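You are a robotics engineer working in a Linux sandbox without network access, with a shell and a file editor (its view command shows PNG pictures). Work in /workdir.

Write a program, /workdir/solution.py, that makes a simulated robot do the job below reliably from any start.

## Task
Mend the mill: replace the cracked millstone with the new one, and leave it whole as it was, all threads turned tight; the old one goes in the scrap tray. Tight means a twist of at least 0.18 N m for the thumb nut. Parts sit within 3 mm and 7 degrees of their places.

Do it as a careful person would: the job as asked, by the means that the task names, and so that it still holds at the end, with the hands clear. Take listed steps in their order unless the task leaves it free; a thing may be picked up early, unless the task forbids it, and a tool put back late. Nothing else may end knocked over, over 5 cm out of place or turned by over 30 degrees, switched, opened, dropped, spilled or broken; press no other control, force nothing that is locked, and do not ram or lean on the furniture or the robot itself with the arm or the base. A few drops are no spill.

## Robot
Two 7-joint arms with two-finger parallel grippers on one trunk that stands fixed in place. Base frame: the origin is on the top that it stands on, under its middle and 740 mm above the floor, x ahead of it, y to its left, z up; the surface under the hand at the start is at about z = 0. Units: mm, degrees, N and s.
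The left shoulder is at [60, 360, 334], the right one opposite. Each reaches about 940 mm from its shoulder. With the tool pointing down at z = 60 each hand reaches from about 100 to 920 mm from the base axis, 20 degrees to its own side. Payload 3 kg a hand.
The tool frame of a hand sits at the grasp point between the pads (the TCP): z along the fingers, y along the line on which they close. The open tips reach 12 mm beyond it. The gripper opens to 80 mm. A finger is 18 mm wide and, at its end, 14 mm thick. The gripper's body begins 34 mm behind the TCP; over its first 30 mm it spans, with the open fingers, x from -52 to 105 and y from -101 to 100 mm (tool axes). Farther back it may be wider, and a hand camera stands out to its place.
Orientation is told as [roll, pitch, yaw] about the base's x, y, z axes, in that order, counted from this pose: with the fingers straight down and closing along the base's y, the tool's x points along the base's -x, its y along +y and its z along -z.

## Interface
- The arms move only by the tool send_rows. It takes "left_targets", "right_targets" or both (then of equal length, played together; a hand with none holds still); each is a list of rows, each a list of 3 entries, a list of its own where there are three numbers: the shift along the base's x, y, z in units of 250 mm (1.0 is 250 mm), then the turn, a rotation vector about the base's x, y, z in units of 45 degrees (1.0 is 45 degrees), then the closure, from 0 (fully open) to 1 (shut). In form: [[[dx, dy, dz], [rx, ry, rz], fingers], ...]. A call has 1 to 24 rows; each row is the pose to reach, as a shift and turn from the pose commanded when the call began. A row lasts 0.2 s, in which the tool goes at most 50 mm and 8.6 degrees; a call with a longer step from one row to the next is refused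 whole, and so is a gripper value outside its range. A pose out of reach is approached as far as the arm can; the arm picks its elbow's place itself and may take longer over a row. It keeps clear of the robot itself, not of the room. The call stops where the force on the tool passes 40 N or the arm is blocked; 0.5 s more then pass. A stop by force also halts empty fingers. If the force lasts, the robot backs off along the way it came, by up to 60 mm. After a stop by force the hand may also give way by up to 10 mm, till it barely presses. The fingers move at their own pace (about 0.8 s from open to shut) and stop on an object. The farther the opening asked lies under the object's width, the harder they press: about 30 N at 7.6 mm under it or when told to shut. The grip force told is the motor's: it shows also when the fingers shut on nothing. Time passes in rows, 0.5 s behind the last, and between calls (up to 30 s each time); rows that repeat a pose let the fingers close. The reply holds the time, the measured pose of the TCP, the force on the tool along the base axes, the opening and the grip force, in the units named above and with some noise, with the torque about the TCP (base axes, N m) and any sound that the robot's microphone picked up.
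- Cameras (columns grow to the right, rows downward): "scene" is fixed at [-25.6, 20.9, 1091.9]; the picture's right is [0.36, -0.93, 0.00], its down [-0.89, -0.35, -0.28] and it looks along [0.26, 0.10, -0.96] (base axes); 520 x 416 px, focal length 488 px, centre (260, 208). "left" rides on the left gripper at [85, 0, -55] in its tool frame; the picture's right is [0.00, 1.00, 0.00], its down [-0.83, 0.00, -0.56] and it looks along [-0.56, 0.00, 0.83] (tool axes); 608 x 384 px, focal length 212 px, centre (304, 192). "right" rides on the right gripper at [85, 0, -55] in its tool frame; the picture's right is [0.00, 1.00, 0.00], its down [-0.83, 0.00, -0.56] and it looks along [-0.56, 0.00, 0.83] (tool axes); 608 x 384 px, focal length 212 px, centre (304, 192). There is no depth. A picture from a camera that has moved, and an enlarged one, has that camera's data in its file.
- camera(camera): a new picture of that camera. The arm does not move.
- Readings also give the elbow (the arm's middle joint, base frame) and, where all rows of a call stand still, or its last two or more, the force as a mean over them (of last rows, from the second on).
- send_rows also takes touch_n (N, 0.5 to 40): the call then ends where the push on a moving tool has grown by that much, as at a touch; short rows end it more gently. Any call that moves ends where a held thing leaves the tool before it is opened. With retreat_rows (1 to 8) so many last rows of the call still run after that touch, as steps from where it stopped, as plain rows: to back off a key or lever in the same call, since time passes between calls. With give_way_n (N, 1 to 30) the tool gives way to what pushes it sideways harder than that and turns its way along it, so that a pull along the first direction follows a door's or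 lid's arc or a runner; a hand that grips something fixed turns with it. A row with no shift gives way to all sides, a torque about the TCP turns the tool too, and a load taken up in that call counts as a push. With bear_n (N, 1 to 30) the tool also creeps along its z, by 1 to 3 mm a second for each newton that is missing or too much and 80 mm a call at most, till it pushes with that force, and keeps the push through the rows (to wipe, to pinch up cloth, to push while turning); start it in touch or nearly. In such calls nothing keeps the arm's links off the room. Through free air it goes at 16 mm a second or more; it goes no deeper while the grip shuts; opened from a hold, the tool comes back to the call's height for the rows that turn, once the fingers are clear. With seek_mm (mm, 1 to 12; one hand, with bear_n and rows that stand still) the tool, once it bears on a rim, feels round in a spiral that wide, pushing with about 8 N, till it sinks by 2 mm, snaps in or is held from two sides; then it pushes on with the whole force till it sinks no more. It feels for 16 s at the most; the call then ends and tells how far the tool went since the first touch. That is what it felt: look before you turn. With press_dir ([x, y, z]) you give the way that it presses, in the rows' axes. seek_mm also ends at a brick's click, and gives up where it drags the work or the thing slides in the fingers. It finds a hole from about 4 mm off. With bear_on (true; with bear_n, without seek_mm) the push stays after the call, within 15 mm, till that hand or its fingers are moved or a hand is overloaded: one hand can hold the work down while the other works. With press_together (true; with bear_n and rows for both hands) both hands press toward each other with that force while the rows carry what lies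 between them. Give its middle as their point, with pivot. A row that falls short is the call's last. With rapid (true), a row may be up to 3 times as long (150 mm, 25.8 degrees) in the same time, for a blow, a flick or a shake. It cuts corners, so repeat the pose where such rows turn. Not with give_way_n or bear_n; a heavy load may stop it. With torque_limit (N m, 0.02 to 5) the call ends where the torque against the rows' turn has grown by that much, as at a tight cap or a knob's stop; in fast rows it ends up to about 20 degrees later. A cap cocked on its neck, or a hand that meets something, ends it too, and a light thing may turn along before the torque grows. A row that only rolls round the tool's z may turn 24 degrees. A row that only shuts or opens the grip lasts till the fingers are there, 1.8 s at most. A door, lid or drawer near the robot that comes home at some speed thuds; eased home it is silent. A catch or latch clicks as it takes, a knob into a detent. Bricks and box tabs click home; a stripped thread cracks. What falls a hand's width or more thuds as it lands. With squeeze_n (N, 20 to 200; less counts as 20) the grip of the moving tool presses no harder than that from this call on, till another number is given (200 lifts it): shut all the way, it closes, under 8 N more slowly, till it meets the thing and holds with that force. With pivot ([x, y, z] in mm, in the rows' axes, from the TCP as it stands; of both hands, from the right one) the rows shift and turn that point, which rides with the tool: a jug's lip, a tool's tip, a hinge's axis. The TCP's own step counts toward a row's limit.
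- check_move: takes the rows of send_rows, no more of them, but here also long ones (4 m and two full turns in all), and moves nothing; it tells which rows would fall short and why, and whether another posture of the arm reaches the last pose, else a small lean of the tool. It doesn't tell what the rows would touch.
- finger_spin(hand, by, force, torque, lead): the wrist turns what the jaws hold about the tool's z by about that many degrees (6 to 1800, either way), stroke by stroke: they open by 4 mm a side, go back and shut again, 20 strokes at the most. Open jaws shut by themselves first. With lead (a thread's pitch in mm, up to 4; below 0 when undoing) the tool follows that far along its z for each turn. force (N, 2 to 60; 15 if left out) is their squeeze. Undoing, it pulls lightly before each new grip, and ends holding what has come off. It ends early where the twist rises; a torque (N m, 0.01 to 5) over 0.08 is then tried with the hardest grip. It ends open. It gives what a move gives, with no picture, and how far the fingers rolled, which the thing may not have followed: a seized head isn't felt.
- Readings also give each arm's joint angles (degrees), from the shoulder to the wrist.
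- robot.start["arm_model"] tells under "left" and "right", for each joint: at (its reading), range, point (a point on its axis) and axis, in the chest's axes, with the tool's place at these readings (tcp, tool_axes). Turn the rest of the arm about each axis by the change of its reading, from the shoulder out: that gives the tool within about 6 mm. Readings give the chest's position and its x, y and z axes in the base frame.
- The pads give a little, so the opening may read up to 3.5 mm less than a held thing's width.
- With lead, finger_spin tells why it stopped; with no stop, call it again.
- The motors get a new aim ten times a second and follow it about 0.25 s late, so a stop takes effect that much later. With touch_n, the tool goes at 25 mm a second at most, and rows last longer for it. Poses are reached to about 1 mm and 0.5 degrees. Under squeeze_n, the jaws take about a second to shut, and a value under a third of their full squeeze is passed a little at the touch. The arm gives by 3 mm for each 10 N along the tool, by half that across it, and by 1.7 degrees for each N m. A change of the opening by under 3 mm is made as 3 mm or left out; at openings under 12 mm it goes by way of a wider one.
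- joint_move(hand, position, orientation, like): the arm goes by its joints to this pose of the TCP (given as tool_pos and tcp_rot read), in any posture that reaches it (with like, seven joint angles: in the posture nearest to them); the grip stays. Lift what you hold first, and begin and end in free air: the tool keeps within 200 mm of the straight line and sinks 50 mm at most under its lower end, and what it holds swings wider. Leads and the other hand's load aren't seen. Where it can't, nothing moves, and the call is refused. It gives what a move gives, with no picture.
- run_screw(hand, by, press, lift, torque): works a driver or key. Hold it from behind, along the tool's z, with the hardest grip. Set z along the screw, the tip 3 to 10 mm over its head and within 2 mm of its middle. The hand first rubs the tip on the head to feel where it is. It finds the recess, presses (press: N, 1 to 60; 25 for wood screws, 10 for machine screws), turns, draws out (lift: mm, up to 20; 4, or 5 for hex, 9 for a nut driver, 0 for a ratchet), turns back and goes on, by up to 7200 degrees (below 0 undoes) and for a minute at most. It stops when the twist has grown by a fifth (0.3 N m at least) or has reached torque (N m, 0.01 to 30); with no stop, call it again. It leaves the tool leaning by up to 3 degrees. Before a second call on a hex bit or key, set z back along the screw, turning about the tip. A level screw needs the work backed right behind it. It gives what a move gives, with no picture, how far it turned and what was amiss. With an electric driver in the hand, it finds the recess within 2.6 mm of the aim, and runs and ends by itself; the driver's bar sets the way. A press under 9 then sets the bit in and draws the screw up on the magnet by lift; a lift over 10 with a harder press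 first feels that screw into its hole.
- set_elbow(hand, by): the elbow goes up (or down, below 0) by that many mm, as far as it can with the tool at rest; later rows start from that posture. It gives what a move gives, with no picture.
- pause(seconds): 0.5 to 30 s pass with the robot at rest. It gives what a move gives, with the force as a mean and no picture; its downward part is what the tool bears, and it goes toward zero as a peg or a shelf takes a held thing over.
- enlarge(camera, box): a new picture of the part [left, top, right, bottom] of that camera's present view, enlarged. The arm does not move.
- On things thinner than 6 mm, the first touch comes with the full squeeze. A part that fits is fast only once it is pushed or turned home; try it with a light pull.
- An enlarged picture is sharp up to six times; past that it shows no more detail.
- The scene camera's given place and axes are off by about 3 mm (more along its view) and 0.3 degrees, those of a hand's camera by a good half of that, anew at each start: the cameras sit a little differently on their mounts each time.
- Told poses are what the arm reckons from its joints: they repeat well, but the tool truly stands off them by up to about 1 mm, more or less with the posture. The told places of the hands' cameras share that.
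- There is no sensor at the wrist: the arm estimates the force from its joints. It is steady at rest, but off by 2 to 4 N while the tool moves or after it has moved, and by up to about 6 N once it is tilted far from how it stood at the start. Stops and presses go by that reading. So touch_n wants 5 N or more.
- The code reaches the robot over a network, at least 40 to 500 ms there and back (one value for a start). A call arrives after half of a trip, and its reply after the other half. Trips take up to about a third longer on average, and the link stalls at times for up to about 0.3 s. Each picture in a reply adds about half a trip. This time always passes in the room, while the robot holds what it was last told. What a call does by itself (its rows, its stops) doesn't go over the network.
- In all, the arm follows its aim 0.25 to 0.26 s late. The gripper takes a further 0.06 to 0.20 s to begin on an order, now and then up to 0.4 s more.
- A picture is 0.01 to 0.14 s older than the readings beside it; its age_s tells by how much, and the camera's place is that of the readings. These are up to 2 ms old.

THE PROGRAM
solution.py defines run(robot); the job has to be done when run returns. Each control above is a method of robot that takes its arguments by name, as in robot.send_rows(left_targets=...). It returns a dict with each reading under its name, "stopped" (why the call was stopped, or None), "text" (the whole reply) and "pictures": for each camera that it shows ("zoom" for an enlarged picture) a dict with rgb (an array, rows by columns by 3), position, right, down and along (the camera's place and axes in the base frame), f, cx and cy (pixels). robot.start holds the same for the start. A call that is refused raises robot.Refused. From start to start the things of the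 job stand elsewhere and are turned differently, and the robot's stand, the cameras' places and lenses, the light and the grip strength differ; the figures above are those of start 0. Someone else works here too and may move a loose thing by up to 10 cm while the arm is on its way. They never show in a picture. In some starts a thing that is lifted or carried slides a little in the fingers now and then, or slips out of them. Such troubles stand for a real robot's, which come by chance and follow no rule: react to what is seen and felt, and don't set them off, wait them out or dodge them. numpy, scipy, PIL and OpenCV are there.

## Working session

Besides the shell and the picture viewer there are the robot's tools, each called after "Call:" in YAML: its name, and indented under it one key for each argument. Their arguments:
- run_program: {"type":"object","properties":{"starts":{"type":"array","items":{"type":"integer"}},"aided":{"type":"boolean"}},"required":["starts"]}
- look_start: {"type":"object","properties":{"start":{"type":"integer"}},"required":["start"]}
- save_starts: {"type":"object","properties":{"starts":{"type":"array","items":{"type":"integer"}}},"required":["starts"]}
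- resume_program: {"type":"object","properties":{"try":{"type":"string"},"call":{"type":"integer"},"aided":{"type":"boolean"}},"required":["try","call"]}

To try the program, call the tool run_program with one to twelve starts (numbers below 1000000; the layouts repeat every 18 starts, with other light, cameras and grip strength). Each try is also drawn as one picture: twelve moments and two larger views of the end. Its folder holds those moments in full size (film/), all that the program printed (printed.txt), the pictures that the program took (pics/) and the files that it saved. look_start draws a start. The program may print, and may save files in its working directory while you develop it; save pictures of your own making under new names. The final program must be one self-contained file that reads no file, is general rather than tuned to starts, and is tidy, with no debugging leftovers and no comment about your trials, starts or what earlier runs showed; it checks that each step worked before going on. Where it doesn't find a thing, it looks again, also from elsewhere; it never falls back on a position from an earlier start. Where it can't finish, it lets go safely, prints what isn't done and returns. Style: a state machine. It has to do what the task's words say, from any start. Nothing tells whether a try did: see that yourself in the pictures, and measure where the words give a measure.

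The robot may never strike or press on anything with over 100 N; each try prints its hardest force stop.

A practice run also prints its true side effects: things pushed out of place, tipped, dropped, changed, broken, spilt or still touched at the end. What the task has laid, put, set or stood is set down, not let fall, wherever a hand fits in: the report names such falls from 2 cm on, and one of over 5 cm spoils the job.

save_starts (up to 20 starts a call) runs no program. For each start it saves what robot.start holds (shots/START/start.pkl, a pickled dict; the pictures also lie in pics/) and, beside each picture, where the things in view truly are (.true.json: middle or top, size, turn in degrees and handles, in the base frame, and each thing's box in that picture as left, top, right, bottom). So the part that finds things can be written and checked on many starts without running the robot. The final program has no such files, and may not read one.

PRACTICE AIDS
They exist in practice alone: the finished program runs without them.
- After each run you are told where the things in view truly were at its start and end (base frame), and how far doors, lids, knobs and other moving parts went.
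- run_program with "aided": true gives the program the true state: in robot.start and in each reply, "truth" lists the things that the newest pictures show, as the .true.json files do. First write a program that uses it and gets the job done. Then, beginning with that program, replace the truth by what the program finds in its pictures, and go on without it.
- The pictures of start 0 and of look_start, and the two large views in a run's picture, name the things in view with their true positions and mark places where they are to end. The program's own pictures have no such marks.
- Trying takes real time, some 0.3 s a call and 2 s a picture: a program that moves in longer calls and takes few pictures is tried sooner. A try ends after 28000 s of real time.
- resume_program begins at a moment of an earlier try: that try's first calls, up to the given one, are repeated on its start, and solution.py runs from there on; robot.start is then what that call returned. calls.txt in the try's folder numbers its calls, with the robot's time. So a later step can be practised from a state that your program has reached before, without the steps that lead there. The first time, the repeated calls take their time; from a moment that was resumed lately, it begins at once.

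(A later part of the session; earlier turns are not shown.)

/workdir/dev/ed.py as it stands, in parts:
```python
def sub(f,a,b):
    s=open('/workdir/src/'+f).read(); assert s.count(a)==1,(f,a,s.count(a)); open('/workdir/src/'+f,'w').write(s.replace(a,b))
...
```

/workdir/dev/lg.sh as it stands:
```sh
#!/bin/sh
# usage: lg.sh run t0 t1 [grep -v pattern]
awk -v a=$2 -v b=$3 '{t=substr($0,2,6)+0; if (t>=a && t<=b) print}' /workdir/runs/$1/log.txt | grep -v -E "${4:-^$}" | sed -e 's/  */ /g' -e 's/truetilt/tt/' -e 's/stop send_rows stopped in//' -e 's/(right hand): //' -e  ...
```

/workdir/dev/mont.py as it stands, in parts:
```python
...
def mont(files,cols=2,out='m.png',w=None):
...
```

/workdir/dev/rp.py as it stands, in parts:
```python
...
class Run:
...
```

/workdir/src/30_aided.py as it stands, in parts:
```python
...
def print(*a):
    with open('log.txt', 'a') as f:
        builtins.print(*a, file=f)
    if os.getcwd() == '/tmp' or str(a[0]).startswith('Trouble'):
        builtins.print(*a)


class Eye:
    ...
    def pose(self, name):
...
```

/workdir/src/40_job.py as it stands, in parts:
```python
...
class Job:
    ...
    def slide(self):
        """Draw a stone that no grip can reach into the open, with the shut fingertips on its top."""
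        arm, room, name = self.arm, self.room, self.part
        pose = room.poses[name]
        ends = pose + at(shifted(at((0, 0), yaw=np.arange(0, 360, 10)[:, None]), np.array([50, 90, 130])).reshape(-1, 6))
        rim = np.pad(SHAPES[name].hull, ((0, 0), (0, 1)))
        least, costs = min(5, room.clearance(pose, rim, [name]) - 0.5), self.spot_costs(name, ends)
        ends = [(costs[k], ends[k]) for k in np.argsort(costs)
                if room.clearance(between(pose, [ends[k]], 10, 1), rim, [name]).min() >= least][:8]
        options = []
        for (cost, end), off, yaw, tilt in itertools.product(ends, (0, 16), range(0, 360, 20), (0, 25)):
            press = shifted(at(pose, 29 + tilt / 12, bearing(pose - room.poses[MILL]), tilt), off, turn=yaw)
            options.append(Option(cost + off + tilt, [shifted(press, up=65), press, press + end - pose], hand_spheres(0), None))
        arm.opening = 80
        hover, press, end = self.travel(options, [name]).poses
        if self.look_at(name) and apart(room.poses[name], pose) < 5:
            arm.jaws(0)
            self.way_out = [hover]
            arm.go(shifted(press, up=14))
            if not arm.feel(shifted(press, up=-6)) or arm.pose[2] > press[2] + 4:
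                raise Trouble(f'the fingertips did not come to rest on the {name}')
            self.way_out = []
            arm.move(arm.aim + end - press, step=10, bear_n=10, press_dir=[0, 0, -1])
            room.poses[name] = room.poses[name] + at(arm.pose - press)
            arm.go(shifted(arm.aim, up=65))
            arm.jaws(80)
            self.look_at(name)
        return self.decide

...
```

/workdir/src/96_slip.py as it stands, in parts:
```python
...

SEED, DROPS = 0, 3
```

Call:
run_program:
  starts: [111,114,118,119,121,123,129,132,136,137,139,141]
  aided: true

```text
start 111: the program ran to its end; ended at 486 s after 253 calls; force stops 0; side effects: none; picture: runs/030_start111/film.png
truly, at the start (base frame, mm): new millstone middle [436.0, 79.0, 8.0], turned -119.0 degrees; runner stone middle [325.0, 99.0, 107.0], turned -135.0 degrees; mill crank middle [298.0, 71.0, 142.0], turned -135.0 degrees; thumb nut middle [325.0, 99.0, 145.0], turned -135.0 degrees; cracked millstone middle [325.0, 99.0, 72.0], turned -135.0 degrees; scrap tray top [251.0, -70.0, 4.0], turned -147.0 degrees; leaflet middle [672.0, 251.0, 133.0], turned -122.0 degrees; scrap tray middle [251.0, -70.0, 15.0], turned -147.0 degrees; poppy seed mill middle [317.0, 108.0, 75.0], turned -135.0 degrees
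truly, at the end (base frame, mm): new millstone middle [325.0, 99.0, 72.0], turned -45.0 degrees; runner stone middle [325.0, 99.0, 106.0], turned -135.0 degrees; mill crank middle [298.0, 71.0, 142.0], turned -136.0 degrees; thumb nut middle [325.0, 99.0, 145.0], turned -128.0 degrees; cracked millstone middle [253.0, -73.0, 12.0], turned -75.0 degrees; scrap tray top [251.0, -70.0, 4.0], turned -147.0 degrees; scrap tray middle [251.0, -70.0, 15.0], turned -147.0 degrees; poppy seed mill middle [317.0, 108.0, 75.0], turned -135.0 degrees
done True t=484 pics 50 gap 254 []

start 114: the program ran to its end; ended at 484 s after 257 calls; force stops 0; side effects: none; picture: runs/030_start114/film.png
truly, at the start (base frame, mm): new millstone middle [285.0, 279.0, 8.0], turned -176.0 degrees; runner stone middle [210.0, 200.0, 107.0], turned -90.0 degrees; mill crank middle [210.0, 161.0, 142.0], turned -90.0 degrees; thumb nut middle [210.0, 200.0, 145.0], turned -90.0 degrees; cracked millstone middle [210.0, 200.0, 72.0], turned -90.0 degrees; scrap tray top [272.0, -111.0, 4.0], turned -104.0 degrees; leaflet middle [498.0, 404.0, 133.0], turned -92.0 degrees
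truly, at the end (base frame, mm): new millstone middle [210.0, 200.0, 72.0], turned -179.0 degrees; runner stone middle [210.0, 200.0, 106.0], turned -90.0 degrees; mill crank middle [209.0, 161.0, 142.0], turned -91.0 degrees; thumb nut middle [210.0, 200.0, 145.0], turned -134.0 degrees; cracked millstone middle [269.0, -111.0, 12.0], turned -131.0 degrees; scrap tray top [272.0, -111.0, 4.0], turned -104.0 degrees; scrap tray middle [272.0, -111.0, 15.0], turned -104.0 degrees
done True t=483 pics 50 gap 290 []

start 118: the program ran to its end; ended at 469 s after 241 calls; force stops 0; side effects: none; picture: runs/030_start118/film.png
truly, at the start (base frame, mm): new millstone middle [453.0, 109.0, 8.0], turned 54.0 degrees; runner stone middle [325.0, 99.0, 107.0], turned -135.0 degrees; mill crank middle [298.0, 71.0, 142.0], turned -135.0 degrees; thumb nut middle [325.0, 99.0, 145.0], turned -135.0 degrees; cracked millstone middle [325.0, 99.0, 72.0], turned -135.0 degrees; scrap tray top [164.0, -135.0, 4.0], turned -173.0 degrees; leaflet middle [726.0, 86.0, 133.0], turned -139.0 degrees; poppy seed mill middle [317.0, 108.0, 75.0], turned -135.0 degrees
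truly, at the end (base frame, mm): new millstone middle [325.0, 99.0, 72.0], turned 45.0 degrees; runner stone middle [325.0, 99.0, 106.0], turned -136.0 degrees; mill crank middle [296.0, 73.0, 142.0], turned -137.0 degrees; thumb nut middle [325.0, 99.0, 145.0], turned -128.0 degrees; cracked millstone middle [163.0, -142.0, 12.0], turned -68.0 degrees; scrap tray top [164.0, -135.0, 4.0], turned -173.0 degrees; scrap tray middle [164.0, -135.0, 15.0], turned -173.0 degrees
done True t=468 pics 53 gap 209 []

start 119: the program ran to its end; ended at 376 s after 229 calls; force stops 0; side effects: none; picture: runs/030_start119/film.png
truly, at the start (base frame, mm): new millstone middle [184.0, 103.0, 8.0], turned -18.0 degrees; runner stone middle [219.0, -7.0, 107.0], turned -135.0 degrees; mill crank middle [192.0, -35.0, 142.0], turned -135.0 degrees; thumb nut middle [219.0, -7.0, 145.0], turned -135.0 degrees; cracked millstone middle [219.0, -7.0, 72.0], turned -135.0 degrees; scrap tray top [118.0, -209.0, 4.0], turned -108.0 degrees; leaflet middle [605.0, 151.0, 133.0], turned -136.0 degrees
truly, at the end (base frame, mm): new millstone middle [219.0, -8.0, 72.0], turned -47.0 degrees; runner stone middle [218.0, -8.0, 106.0], turned -137.0 degrees; mill crank middle [189.0, -34.0, 142.0], turned -138.0 degrees; thumb nut middle [219.0, -8.0, 145.0], turned 58.0 degrees; cracked millstone middle [123.0, -189.0, 12.0], turned -103.0 degrees; scrap tray top [119.0, -209.0, 4.0], turned -108.0 degrees; scrap tray middle [119.0, -209.0, 15.0], turned -108.0 degrees; poppy seed mill middle [210.0, 1.0, 75.0], turned -137.0 degrees
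done True t=376 pics 43 gap 248 []

start 121: the program ran to its end; ended at 389 s after 239 calls; force stops 0; side effects: none; picture: runs/030_start121/film.png
truly, at the start (base frame, mm): new millstone middle [279.0, 191.0, 8.0], turned -56.0 degrees; runner stone middle [255.0, 28.0, 107.0], turned -135.0 degrees; mill crank middle [227.0, 1.0, 142.0], turned -135.0 degrees; thumb nut middle [255.0, 28.0, 145.0], turned -135.0 degrees; cracked millstone middle [255.0, 28.0, 72.0], turned -135.0 degrees; scrap tray top [101.0, -99.0, 4.0], turned -107.0 degrees; leaflet middle [596.0, 25.0, 133.0], turned -149.0 degrees; poppy seed mill middle [246.0, 37.0, 75.0], turned -135.0 degrees
truly, at the end (base frame, mm): new millstone middle [254.0, 28.0, 72.0], turned -47.0 degrees; runner stone middle [255.0, 28.0, 106.0], turned -136.0 degrees; mill crank middle [227.0, 1.0, 142.0], turned -136.0 degrees; thumb nut middle [254.0, 28.0, 145.0], turned -133.0 degrees; cracked millstone middle [96.0, -100.0, 12.0], turned 69.0 degrees; scrap tray top [101.0, -99.0, 4.0], turned -107.0 degrees; scrap tray middle [101.0, -99.0, 15.0], turned -107.0 degrees; poppy seed mill middle [246.0, 37.0, 75.0], turned -136.0 degrees
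done True t=389 pics 46 gap 273 []

start 123: the program ran to its end; ended at 451 s after 247 calls; force stops 0; side effects: none; picture: runs/030_start123/film.png
truly, at the start (base frame, mm): new millstone middle [218.0, 188.0, 8.0], turned -91.0 degrees; runner stone middle [310.0, 150.0, 107.0], turned -90.0 degrees; mill crank middle [310.0, 111.0, 142.0], turned -90.0 degrees; thumb nut middle [310.0, 150.0, 145.0], turned -90.0 degrees; cracked millstone middle [310.0, 150.0, 72.0], turned -90.0 degrees; scrap tray top [194.0, -96.0, 4.0], turned -127.0 degrees; leaflet middle [440.0, 484.0, 133.0], turned -105.0 degrees
truly, at the end (base frame, mm): new millstone middle [310.0, 150.0, 72.0], turned -1.0 degrees; runner stone middle [311.0, 150.0, 106.0], turned -90.0 degrees; mill crank middle [310.0, 111.0, 142.0], turned -91.0 degrees; thumb nut middle [310.0, 150.0, 145.0], turned -125.0 degrees; cracked millstone middle [198.0, -98.0, 12.0], turned -68.0 degrees; scrap tray top [194.0, -96.0, 4.0], turned -127.0 degrees; scrap tray middle [194.0, -96.0, 15.0], turned -127.0 degrees; poppy seed mill middle [298.0, 150.0, 75.0], turned -90.0 degrees
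done True t=451 pics 50 gap 420 []

start 129: the program ran to its end; ended at 572 s after 287 calls; force stops 0; side effects: none; picture: runs/030_start129/film.png
truly, at the start (base frame, mm): new millstone middle [436.0, 79.0, 8.0], turned -119.0 degrees; runner stone middle [325.0, 99.0, 107.0], turned -135.0 degrees; mill crank middle [298.0, 71.0, 142.0], turned -135.0 degrees; thumb nut middle [325.0, 99.0, 145.0], turned -135.0 degrees; cracked millstone middle [325.0, 99.0, 72.0], turned -135.0 degrees; scrap tray top [251.0, -70.0, 4.0], turned -147.0 degrees; leaflet middle [672.0, 251.0, 133.0], turned -122.0 degrees
truly, at the end (base frame, mm): new millstone middle [325.0, 99.0, 72.0], turned -46.0 degrees; runner stone middle [325.0, 99.0, 106.0], turned -135.0 degrees; mill crank middle [297.0, 72.0, 142.0], turned -137.0 degrees; thumb nut middle [325.0, 99.0, 145.0], turned -126.0 degrees; cracked millstone middle [251.0, -74.0, 12.0], turned -74.0 degrees; scrap tray top [251.0, -70.0, 4.0], turned -147.0 degrees; scrap tray middle [251.0, -70.0, 15.0], turned -147.0 degrees; poppy seed mill middle [317.0, 108.0, 75.0], turned -135.0 degrees
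done True t=571 pics 63 gap 208 []

start 132: the program ran to its end; ended at 424 s after 258 calls; force stops 0; side effects: none; picture: runs/030_start132/film.png
truly, at the start (base frame, mm): new millstone middle [285.0, 279.0, 8.0], turned -176.0 degrees; runner stone middle [210.0, 200.0, 107.0], turned -90.0 degrees; mill crank middle [210.0, 161.0, 142.0], turned -90.0 degrees; thumb nut middle [210.0, 200.0, 145.0], turned -90.0 degrees; cracked millstone middle [210.0, 200.0, 72.0], turned -90.0 degrees; scrap tray top [272.0, -111.0, 4.0], turned -104.0 degrees; leaflet middle [498.0, 404.0, 133.0], turned -92.0 degrees; scrap tray middle [272.0, -111.0, 15.0], turned -104.0 degrees
truly, at the end (base frame, mm): new millstone middle [210.0, 200.0, 72.0], turned 179.0 degrees; runner stone middle [210.0, 200.0, 106.0], turned -90.0 degrees; mill crank middle [209.0, 161.0, 142.0], turned -91.0 degrees; thumb nut middle [210.0, 200.0, 145.0], turned -136.0 degrees; cracked millstone middle [269.0, -112.0, 12.0], turned -131.0 degrees; scrap tray top [272.0, -111.0, 4.0], turned -104.0 degrees; scrap tray middle [272.0, -111.0, 15.0], turned -104.0 degrees
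done True t=424 pics 50 gap 284 []

start 136: the program ran to its end; ended at 450 s after 237 calls; force stops 0; side effects: none; picture: runs/030_start136/film.png
truly, at the start (base frame, mm): new millstone middle [453.0, 109.0, 8.0], turned 54.0 degrees; runner stone middle [325.0, 99.0, 107.0], turned -135.0 degrees; mill crank middle [298.0, 71.0, 142.0], turned -135.0 degrees; thumb nut middle [325.0, 99.0, 145.0], turned -135.0 degrees; cracked millstone middle [325.0, 99.0, 72.0], turned -135.0 degrees; scrap tray top [164.0, -135.0, 4.0], turned -173.0 degrees; leaflet middle [726.0, 86.0, 133.0], turned -139.0 degrees
truly, at the end (base frame, mm): new millstone middle [325.0, 99.0, 72.0], turned 45.0 degrees; runner stone middle [325.0, 99.0, 106.0], turned -136.0 degrees; mill crank middle [297.0, 72.0, 142.0], turned -136.0 degrees; thumb nut middle [325.0, 99.0, 145.0], turned -127.0 degrees; cracked millstone middle [165.0, -138.0, 12.0], turned -70.0 degrees; scrap tray top [164.0, -135.0, 4.0], turned -173.0 degrees; scrap tray middle [164.0, -135.0, 15.0], turned -173.0 degrees
done True t=449 pics 44 gap 222 []

start 137: the program ran to its end; ended at 402 s after 248 calls; force stops 0; side effects: none; picture: runs/030_start137/film.png
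truly, at the start (base frame, mm): new millstone middle [184.0, 103.0, 8.0], turned -18.0 degrees; runner stone middle [219.0, -7.0, 107.0], turned -135.0 degrees; mill crank middle [192.0, -35.0, 142.0], turned -135.0 degrees; thumb nut middle [219.0, -7.0, 145.0], turned -135.0 degrees; cracked millstone middle [219.0, -7.0, 72.0], turned -135.0 degrees; leaflet middle [605.0, 151.0, 133.0], turned -136.0 degrees
truly, at the end (base frame, mm): new millstone middle [219.0, -8.0, 72.0], turned -46.0 degrees; runner stone middle [218.0, -7.0, 106.0], turned -136.0 degrees; mill crank middle [190.0, -34.0, 142.0], turned -137.0 degrees; thumb nut middle [219.0, -7.0, 145.0], turned 60.0 degrees; cracked millstone middle [124.0, -190.0, 12.0], turned 148.0 degrees; scrap tray top [119.0, -209.0, 4.0], turned -108.0 degrees; scrap tray middle [119.0, -209.0, 15.0], turned -108.0 degrees; poppy seed mill middle [210.0, 1.0, 75.0], turned -136.0 degrees
done True t=401 pics 49 gap 278 []

start 139: the program ran to its end; ended at 509 s after 268 calls; force stops 0; side effects: none; picture: runs/030_start139/film.png
truly, at the start (base frame, mm): new millstone middle [279.0, 191.0, 8.0], turned -56.0 degrees; runner stone middle [255.0, 28.0, 107.0], turned -135.0 degrees; mill crank middle [227.0, 1.0, 142.0], turned -135.0 degrees; thumb nut middle [255.0, 28.0, 145.0], turned -135.0 degrees; cracked millstone middle [255.0, 28.0, 72.0], turned -135.0 degrees; leaflet middle [596.0, 25.0, 133.0], turned -149.0 degrees
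truly, at the end (base frame, mm): new millstone middle [255.0, 28.0, 72.0], turned -46.0 degrees; runner stone middle [254.0, 28.0, 106.0], turned -135.0 degrees; mill crank middle [227.0, 1.0, 142.0], turned -136.0 degrees; thumb nut middle [255.0, 28.0, 145.0], turned -111.0 degrees; cracked millstone middle [95.0, -99.0, 12.0], turned 70.0 degrees; scrap tray top [101.0, -99.0, 4.0], turned -107.0 degrees; scrap tray middle [101.0, -99.0, 15.0], turned -107.0 degrees; poppy seed mill middle [246.0, 37.0, 75.0], turned -135.0 degrees
done True t=508 pics 58 gap 255 []

start 141: the program ran to its end; ended at 443 s after 275 calls; force stops 1, the hardest at 40 N; side effects: none; picture: runs/030_start141/film.png
truly, at the start (base frame, mm): new millstone middle [218.0, 188.0, 8.0], turned -90.0 degrees; runner stone middle [310.0, 150.0, 107.0], turned -90.0 degrees; mill crank middle [310.0, 111.0, 142.0], turned -90.0 degrees; thumb nut middle [310.0, 150.0, 145.0], turned -90.0 degrees; cracked millstone middle [310.0, 150.0, 72.0], turned -90.0 degrees; leaflet middle [440.0, 484.0, 133.0], turned -105.0 degrees; poppy seed mill middle [298.0, 150.0, 75.0], turned -90.0 degrees
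truly, at the end (base frame, mm): new millstone middle [310.0, 150.0, 72.0], turned -90.0 degrees; runner stone middle [310.0, 151.0, 106.0], turned -90.0 degrees; mill crank middle [310.0, 112.0, 142.0], turned -91.0 degrees; thumb nut middle [310.0, 150.0, 145.0], turned -124.0 degrees; cracked millstone middle [199.0, -100.0, 12.0], turned -67.0 degrees; scrap tray top [194.0, -96.0, 4.0], turned -127.0 degrees; scrap tray middle [194.0, -96.0, 15.0], turned -127.0 degrees; poppy seed mill middle [298.0, 150.0, 75.0], turned -90.0 degrees
done True t=443 pics 58 gap 431 []
```

```bash
cd /workdir/dev; grep -h "stop " ../runs/030_start141/log.txt | grep -v "changed by as much\|torque" | cut -c1-250; grep -n "40 N\|passed\|exceed" ../runs/030_start141/log.txt | cut -c1-250; for d in ../runs/030_*; do echo $d $(grep -c SLIDE $d/log.txt) $(grep -c "SEARCH" $d/log.txt) $(grep -c SET_ASIDE $d/log.txt) $(grep -c APPROACH $d/log.txt); done
```

```text
[ 196.1 c125 p 23]    stop send_rows stopped in row 14 (right hand): the force on the tool passed its limit at 40 N (the readings are from after th [ 97.2 132.   12.6] 0.3
[ 264.5 c176 p 38]    stop send_rows stopped in row 2 (right hand): it sank and bears again, or is held from two sides; the commanded pose is now t [311.4 150.7  80.5] 56.7
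[ 313.9 c214 p 49]    stop send_rows stopped in row 2 (right hand): it sank and bears again, or is held from two sides; the commanded pose is now t [309.4 150.9 135.1] 29.2
[ 335.5 c234 p 55]    stop send_rows stopped in row 2 (right hand): it sank and bears again, or is held from two sides; the commanded pose is now t [309.8 149.2 158.2] 29.4
75:[ 196.1 c125 p 23]    stop send_rows stopped in row 14 (right hand): the force on the tool passed its limit at 40 N (the readings are from after th [ 97.2 132.   12.6] 0.3
113:[ 264.5 c176 p 38]    text ["right joints allow a turn about the tool's z of: [90.0, -280.0]", 'the right tool went since the first touch: [-2.0, 0.0, -10.0]', 'stops so far: 1, the hardest at 40 N', 'stopped in row 2 (right hand): it sank and be
140:[ 313.9 c214 p 49]    text ["right joints allow a turn about the tool's z of: [140.0, -220.0]", 'the right tool went since the first touch: [-2.1, 1.1, -13.0]', 'stops so far: 1, the hardest at 40 N', 'stopped in row 2 (right hand): it sank and b
155:[ 335.5 c234 p 55]    text ["right joints allow a turn about the tool's z of: [160.0, -200.0]", 'the right tool went since the first touch: [-0.2, -0.7, -7.8]', 'stops so far: 1, the hardest at 40 N', 'stopped in row 2 (right hand): it sank and b
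160:[ 424.0 c265 p 55]    text ['stops so far: 1, the hardest at 40 N', 'fingers rolled: 317.0', 'strokes: 4', 'stopped: the twist at the wrist rose to the torque asked for']
162:[ 436.3 c266 p 55]    text ['stops so far: 1, the hardest at 40 N', 'fingers rolled: 1.0', 'strokes: 2', 'stopped: the twist at the wrist rose to the torque asked for']
../runs/030_start111 0 0 4 9
../runs/030_start114 0 0 4 9
../runs/030_start118 0 0 3 9
../runs/030_start119 0 0 3 8
../runs/030_start121 0 0 3 8
../runs/030_start123 1 0 3 10
../runs/030_start129 0 1 5 11
../runs/030_start132 0 0 4 9
../runs/030_start136 0 0 3 8
../runs/030_start137 0 0 3 8
../runs/030_start139 0 1 4 10
../runs/030_start141 1 1 4 10
```

```bash
cd /workdir/dev; ./lg.sh 030_start141 180 240 'sweep' | cut -c1-190 ; sed -n 118,130p ../runs/030_start141/calls.txt; ./lg.sh 030_start123 0 500 | grep -A12 SLIDE | cut -c1-190; python - <<E
from rp import *
r=Run('030_start141')
mont([r.files[p-1] for p in range(23,29)],3,'/workdir/m.png',w=608)
E
```

```text
[ 187.8 c120 p 22] travel of 576 () cost 264 [ 93.4 127.8 29 277.7] NoneType
[ 187.8 c121 p 23] check new 0.57 [218.4 187.5 0 0.4 0 -0.7] ERR [ 0.4 -0.5 0 ] yaw -0.3 tt 0
[ 192.5 c124 p 23]  row 5 touch [206.4 192.9 25.9] 0.0
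[ 196.1 c125 p 23]  row 14 the force on the tool passed its limit at 40 N (the readings are from after th [ 97.2 132 12.6] 0.3
[ 199.2 c129 p 24] check new 0.01 [ 99.2 121.8 0 -0.3 0 -4.1] ERR [-113.8 -160.2 0 ] yaw 3.7 tt 0
[ 199.2 c130 p 25] hunt new 0.00 [109.6 126.7 0 0.4 0 -0.7] ERR [-103.4 -155.3 0 ] yaw 7.7 tt 0
[ 199.2 c131 p 26] check new 0.01 [ 99.2 122 0 -0.3 0 -0.4] ERR [-113.8 -160 0 ] yaw 7.4 tt 0
[ 199.2 c132 p 27] hunt new 0.00 [109.6 126.7 0 0.4 0 -0.7] ERR [-103.4 -155.3 0 ] yaw 7.7 tt 0
[ 199.2 c132 p 27] SEARCH new fitting
[ 209.2 c136 p 27] travel of 195 () cost 10 [146.1 143.1 250 24.2 34 0 ] NoneType
[ 209.2 c138 p 29] identify new 0.61 [212.9 281.3 0 -7.5 0 -0.9] ERR [-0.1 -0.7 0 ] yaw -0.4 tt 0
[ 209.2 c138 p 29] hunt new 0.61 [212.9 281.3 0 -7.5 0 -0.9] ERR [-0.1 -0.7 0 ] yaw -0.4 tt 0
[ 209.2 c138 p 29] APPROACH new fitting
[ 209.2 c138 p 29] travel of 62 (7,) None
[ 216.3 c141 p 29] travel of 372 (7,) cost 26 [212.6 281.3 17.7 180 5 0 ] Grip
[ 216.3 c142 p 30] check new 0.60 [213.3 281.7 0 -8.4 0 2.4] ERR [ 0.3 -0.3 0 ] yaw 2.0 tt 0
[ 219.3 c145 p 31] check new 0.57 [213.2 281.5 0 -6 0 1.9] ERR [ 0.2 -0.5 0 ] yaw 3.9 tt 0
[ 219.3 c145 p 31] LIFT new 
[ 223.1 c148 p 32] in_fingers new 0.46 [ 0.3 0 17.7 174 5 58 ] -> [ -0.9 -0.1 18.6 173.1 4.4 58 ] ERR [-0.6 -0.4 -1 ] yaw 0.8 tt 0
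[ 223.1 c148 p 32] SET_ASIDE new 
[ 229.7 c152 p 32] travel of 600 () cost 197 [115.2 109 18.6 213.9 4.4 0 ] Grip
[ 232.6 c154 p 32]  row 7 touch [115.3 109.5 17.4] 56.7
[ 234.3 c157 p 33] check new 0.62 [115.5 109.4 0 386.7 0 0.1] ERR [ 0.5 0.4 0 ] yaw 1.8 tt 0
[ 234.3 c157 p 33] APPROACH new 
118 180.1 s enlarge
119 182.7 s check_move
120 187.8 s send_rows
121 187.9 s enlarge
122 189.6 s send_rows
123 190.6 s send_rows
124 192.5 s send_rows
125 196.1 s send_rows
126 197.1 s send_rows
127 197.8 s send_rows
128 199.2 s send_rows
129 199.2 s enlarge
130 199.4 s camera
[ 214.6 c125 p 24] SLIDE new 
[ 218.9 c127 p 24] travel of 576 () cost 230 [119 105.1 29 137.4] NoneType
[ 218.9 c128 p 25] check new 0.42 [219.1 188.2 0 -0.4 0 0.8] ERR [ 1.1 0.2 0 ] yaw 1.4 tt 0
[ 223.8 c131 p 25]  row 5 touch [217.7 188.9 28.5] 0.0
[ 230.7 c136 p 26] check new 0.63 [121.9 106 0 0.4 0 1.5] ERR [ 0.9 1 0 ] yaw 2.9 tt 0
[ 230.7 c136 p 26] APPROACH new 
[ 235.4 c138 p 26] travel of 72 (7,) cost 47 [124.1 107.9 16.5 40 45 0 ] Grip
[ 235.4 c139 p 27] check new 0.61 [122 105.9 0 1.9] ERR [ 1 0.9 0 ] yaw 3.0 tt 0
[ 238.9 c142 p 28] check new 0.54 [122 105.9 0 2 0 -0.1] ERR [ 1 0.9 0 ] yaw 2.8 tt 0
[ 238.9 c142 p 28] LIFT new fitting
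[ 243.3 c145 p 29] in_fingers new 0.56 [ 2.8 0 16.5 -38 45 58 ] -> [ 2.2 -0.5 19 -39.9 44.5 58 ] ERR [ 1.3 0.2 -2.4] yaw 0.0 tt 0
[ 243.3 c145 p 29] FIT new fitting
[ 247.9 c147 p 29] travel of 4 () cost 31 [309.6 151.9 83 128.9 44.5 0 ] Grip
```

```bash
cd /workdir/dev; for d in $(grep -l SLIDE ../runs/02[5-9]*/log.txt ../runs/03*/log.txt); do d=$(basename $(dirname $d)); echo == $d; ./lg.sh $d 0 3000 sweep | grep -A5 SLIDE | grep -v "SLIDE\|APPROACH\|^--" | cut -c1-150 | head -10; done
```

```text
== 025_start69
[ 304.6 c192 p 59] travel of 576 () cost 249 [118.4 101.8 29 119] NoneType
[ 304.6 c193 p 60] check new 0.29 [218 187.9 0 0 0 -87.8] ERR [0 -0.1 0 ] yaw 3.2 tt 0
[ 304.6 c195 p 62] check new 0.29 [218 187.9 0 0 0 -88.3] ERR [0 -0.1 0 ] yaw 2.7 tt 0
[ 304.6 c195 p 62] hunt new 0.29 [218 187.9 0 0 0 -88.3] ERR [0 -0.1 0 ] yaw 2.7 tt 0
[ 304.6 c196 p 63] check new 0.30 [218 187.9 0 0 0 -88.7] ERR [0 -0.1 0 ] yaw 2.3 tt 0
== 026_start44
[ 197.8 c125 p 22] travel of 576 () cost 265 [119.8 64 29 163.9] NoneType
[ 197.8 c126 p 23] check new 0.28 [159.1 193.4 0 0 0 -30.3] ERR [ 1.1 0.4 0 ] yaw 3.7 tt 0
[ 197.8 c128 p 25] identify new 0.30 [159.2 193.4 0 0 0 -35.2] ERR [ 1.2 0.4 0 ] yaw -1.2 tt 0
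[ 197.8 c128 p 25] hunt new 0.30 [159.2 193.4 0 0 0 -35.2] ERR [ 1.2 0.4 0 ] yaw -1.2 tt 0
[ 203.6 c131 p 25]  row 5 touch [141.8 191.8 28.4] 0.0
== 026_start62
[ 197.4 c128 p 21] travel of 576 () cost 269 [120.1 60.7 29 165.3] NoneType
[ 197.4 c129 p 22] check new 0.33 [158.4 192.6 0 0 0 -31.3] ERR [ 0.4 -0.4 0 ] yaw 2.7 tt 0
[ 197.4 c131 p 24] identify new 0.31 [158 192.7 0 0 0 -31.1] ERR [0 -0.3 0 ] yaw 2.9 tt 0
[ 197.4 c131 p 24] hunt new 0.31 [158 192.7 0 0 0 -31.1] ERR [0 -0.3 0 ] yaw 2.9 tt 0
[ 203.3 c134 p 24]  row 5 touch [143 188.7 28.2] 0.0
== 026_start80
[ 192.9 c120 p 22] travel of 576 () cost 268 [119.7 64.8 29 163.5] NoneType
[ 192.9 c121 p 23] check new 0.34 [157.9 192.9 0 0 0 -31.7] ERR [-0.1 -0.1 0 ] yaw 2.3 tt 0
[ 192.9 c123 p 25] identify new 0.36 [157.9 193.1 0 0 0 -33 ] ERR [-0.1 0.1 0 ] yaw 1.0 tt 0
[ 192.9 c123 p 25] hunt new 0.36 [157.9 193.1 0 0 0 -33 ] ERR [-0.1 0.1 0 ] yaw 1.0 tt 0
[ 198.6 c126 p 25]  row 5 touch [141.7 192.7 28.2] 0.0
== 026_start87
[ 285.6 c142 p 36] travel of 576 () cost 267 [110.9 110.1 29 276.7] NoneType
[ 285.6 c143 p 37] check new 0.45 [217.6 188.4 0 0] ERR [-0.4 0.4 0 ] yaw 1.0 tt 0
[ 285.6 c144 p 38] check new 0.45 [217.6 188.4 0 0 0 0.5] ERR [-0.4 0.4 0 ] yaw 1.5 tt 0
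[ 285.6 c144 p 38] travel of 17 (7,) None
[ 294.9 c146 p 38] travel of 576 () cost 234 [118 104.9 29 137.8] NoneType
[ 294.9 c147 p 39] check new 0.21 [218.3 188.2 0 0 0 -1.4] ERR [ 0.3 0.2 0 ] yaw -0.4 tt 0
[ 294.9 c149 p 41] identify new 0.20 [218.2 188.1 0 0 0 -1.3] ERR [ 0.2 0.1 0 ] yaw -0.3 tt 0
[ 294.9 c149 p 41] hunt new 0.20 [218.2 188.1 0 0 0 -1.3] ERR [ 0.2 0.1 0 ] yaw -0.3 tt 0
[ 294.9 c150 p 42] check new 0.20 [218.3 188 0 0 0 -2.4] ERR [ 0.3] yaw -1.4 tt 0
[ 314.6 c158 p 46] travel of 576 () cost 227 [117.7 105 29 137.8] NoneType
== 027_start87
[ 457.3 c161 p 38] travel of 576 () cost 267 [110.9 110.1 29 276.7] NoneType
[ 457.3 c162 p 39] check new 0.48 [218.2 188.2 0 0 0 0.6] ERR [0.2 0.2 0 ] yaw 1.6 tt 0
[ 457.3 c163 p 40] check new 0.49 [218.2 188.3 0 0 0 0.5] ERR [0.2 0.3 0 ] yaw 1.5 tt 0
[ 457.3 c163 p 40] travel of 17 (7,) None
[ 467.0 c165 p 40] travel of 576 () cost 236 [118.6 104.7 29 137.7] NoneType
[ 467.0 c166 p 41] check new 0.31 [217.2 189.6 0 0 0 -0.7] ERR [-0.8 1.6 0 ] yaw 0.3 tt 0
[ 467.0 c168 p 43] identify new 0.30 [217.2 189.6 0 0 0 -0.3] ERR [-0.8 1.6 0 ] yaw 0.7 tt 0
[ 467.0 c168 p 43] hunt new 0.30 [217.2 189.6 0 0 0 -0.3] ERR [-0.8 1.6 0 ] yaw 0.7 tt 0
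[ 475.3 c171 p 43]  row 5 touch [218.8 189.1 30.3] 0.0
== 029_start123
[ 225.9 c129 p 25] travel of 576 () cost 229 [119.1 105.1 29 137.3] NoneType
[ 225.9 c130 p 26] check new 0.42 [219.3 188.3 0 0.1 0 -0.5] ERR [ 1.3 0.3 0 ] yaw 0.6 tt 0
[ 230.8 c133 p 26]  row 5 touch [218.8 188.2 28.6] 0.0
[ 237.8 c138 p 27] check new 0.62 [121.2 106.7 0 -0.4 0 3.1] ERR [ 1.2 0.7 0 ] yaw 3.6 tt 0
== 029_start141
[ 191.3 c120 p 22] travel of 576 () cost 264 [ 93.4 127.8 29 277.7] NoneType
[ 191.3 c121 p 23] check new 0.55 [217.9 188.1 0 -0.3 0 2.9] ERR [-0.1 0.1 0 ] yaw 2.6 tt 0
[ 191.3 c122 p 24] check new 0.55 [217.6 188.1 0 2.6 0 -2.2] ERR [-0.4 0.1 0 ] yaw 0.4 tt 0
[ 196.2 c125 p 24]  row 5 touch [206.6 193.2 28.4] 0.0
[ 203.6 c130 p 25] check new 0.60 [109.8 125.5 0 0.4 0 1.5] ERR [-0.2 -0.5 0 ] yaw 1.9 tt 0
== 030_start123
[ 218.9 c127 p 24] travel of 576 () cost 230 [119 105.1 29 137.4] NoneType
[ 218.9 c128 p 25] check new 0.42 [219.1 188.2 0 -0.4 0 0.8] ERR [ 1.1 0.2 0 ] yaw 1.4 tt 0
[ 223.8 c131 p 25]  row 5 touch [217.7 188.9 28.5] 0.0
[ 230.7 c136 p 26] check new 0.63 [121.9 106 0 0.4 0 1.5] ERR [ 0.9 1 0 ] yaw 2.9 tt 0
== 030_start141
[ 187.8 c120 p 22] travel of 576 () cost 264 [ 93.4 127.8 29 277.7] NoneType
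[ 187.8 c121 p 23] check new 0.57 [218.4 187.5 0 0.4 0 -0.7] ERR [ 0.4 -0.5 0 ] yaw -0.3 tt 0
[ 192.5 c124 p 23]  row 5 touch [206.4 192.9 25.9] 0.0
[ 196.1 c125 p 23]  row 14 the force on the tool passed its limit at 40 N (the readings are from after th [ 97.2 132 12.6] 0.3
[ 199.2 c129 p 24] check new 0.01 [ 99.2 121.8 0 -0.3 0 -4.1] ERR [-113.8 -160.2 0 ] yaw 3.7 tt 0
```

View /workdir/m.png

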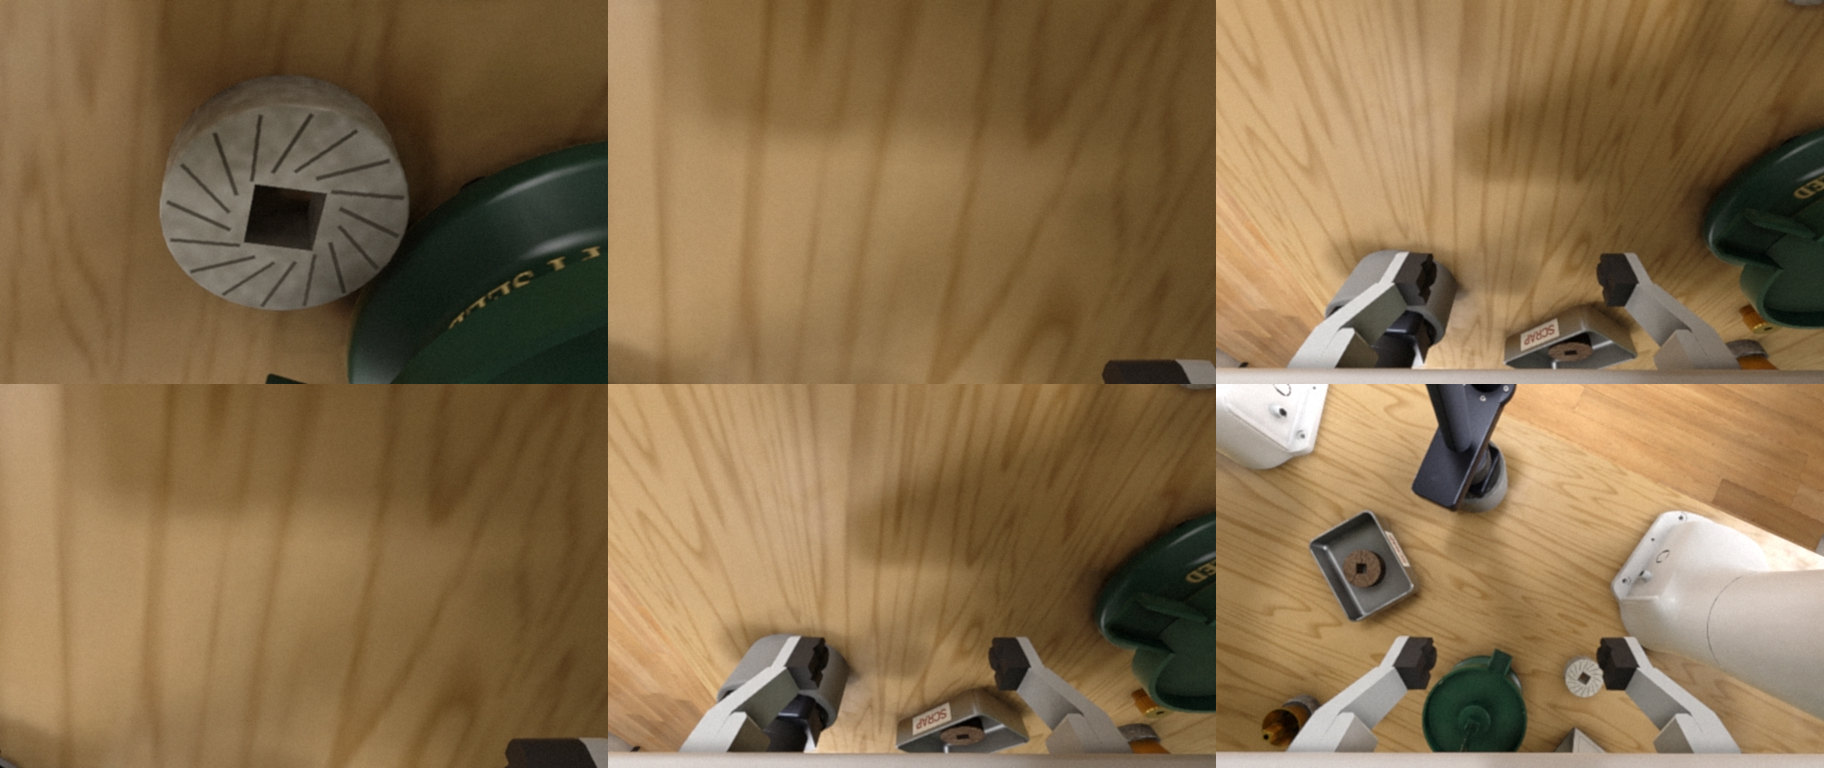

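```bash
cd /workdir; PYTHONPATH=dev python - <<E
from ed import *
sub(J,"or arm.pose[2] > press[2] + 4:","or abs(arm.pose[2] - press[2]) > 2.3:")
sub('96_slip.py',"SEED, DROPS = 0, 3","SEED, DROPS = 1, 3")
E
cp -r src old/src_030; ./build.sh 00_head.py 10_arm.py 20_room.py 25_sight.py 40_job.py 90_dev.py 96_slip.py; python - <<E
print([(n,n%18) for n in (144,145,146,147,148,149,151,153,155,156,158,161)])
E
```

```text
[(144, 0), (145, 1), (146, 2), (147, 3), (148, 4), (149, 5), (151, 7), (153, 9), (155, 11), (156, 12), (158, 14), (161, 17)]
```

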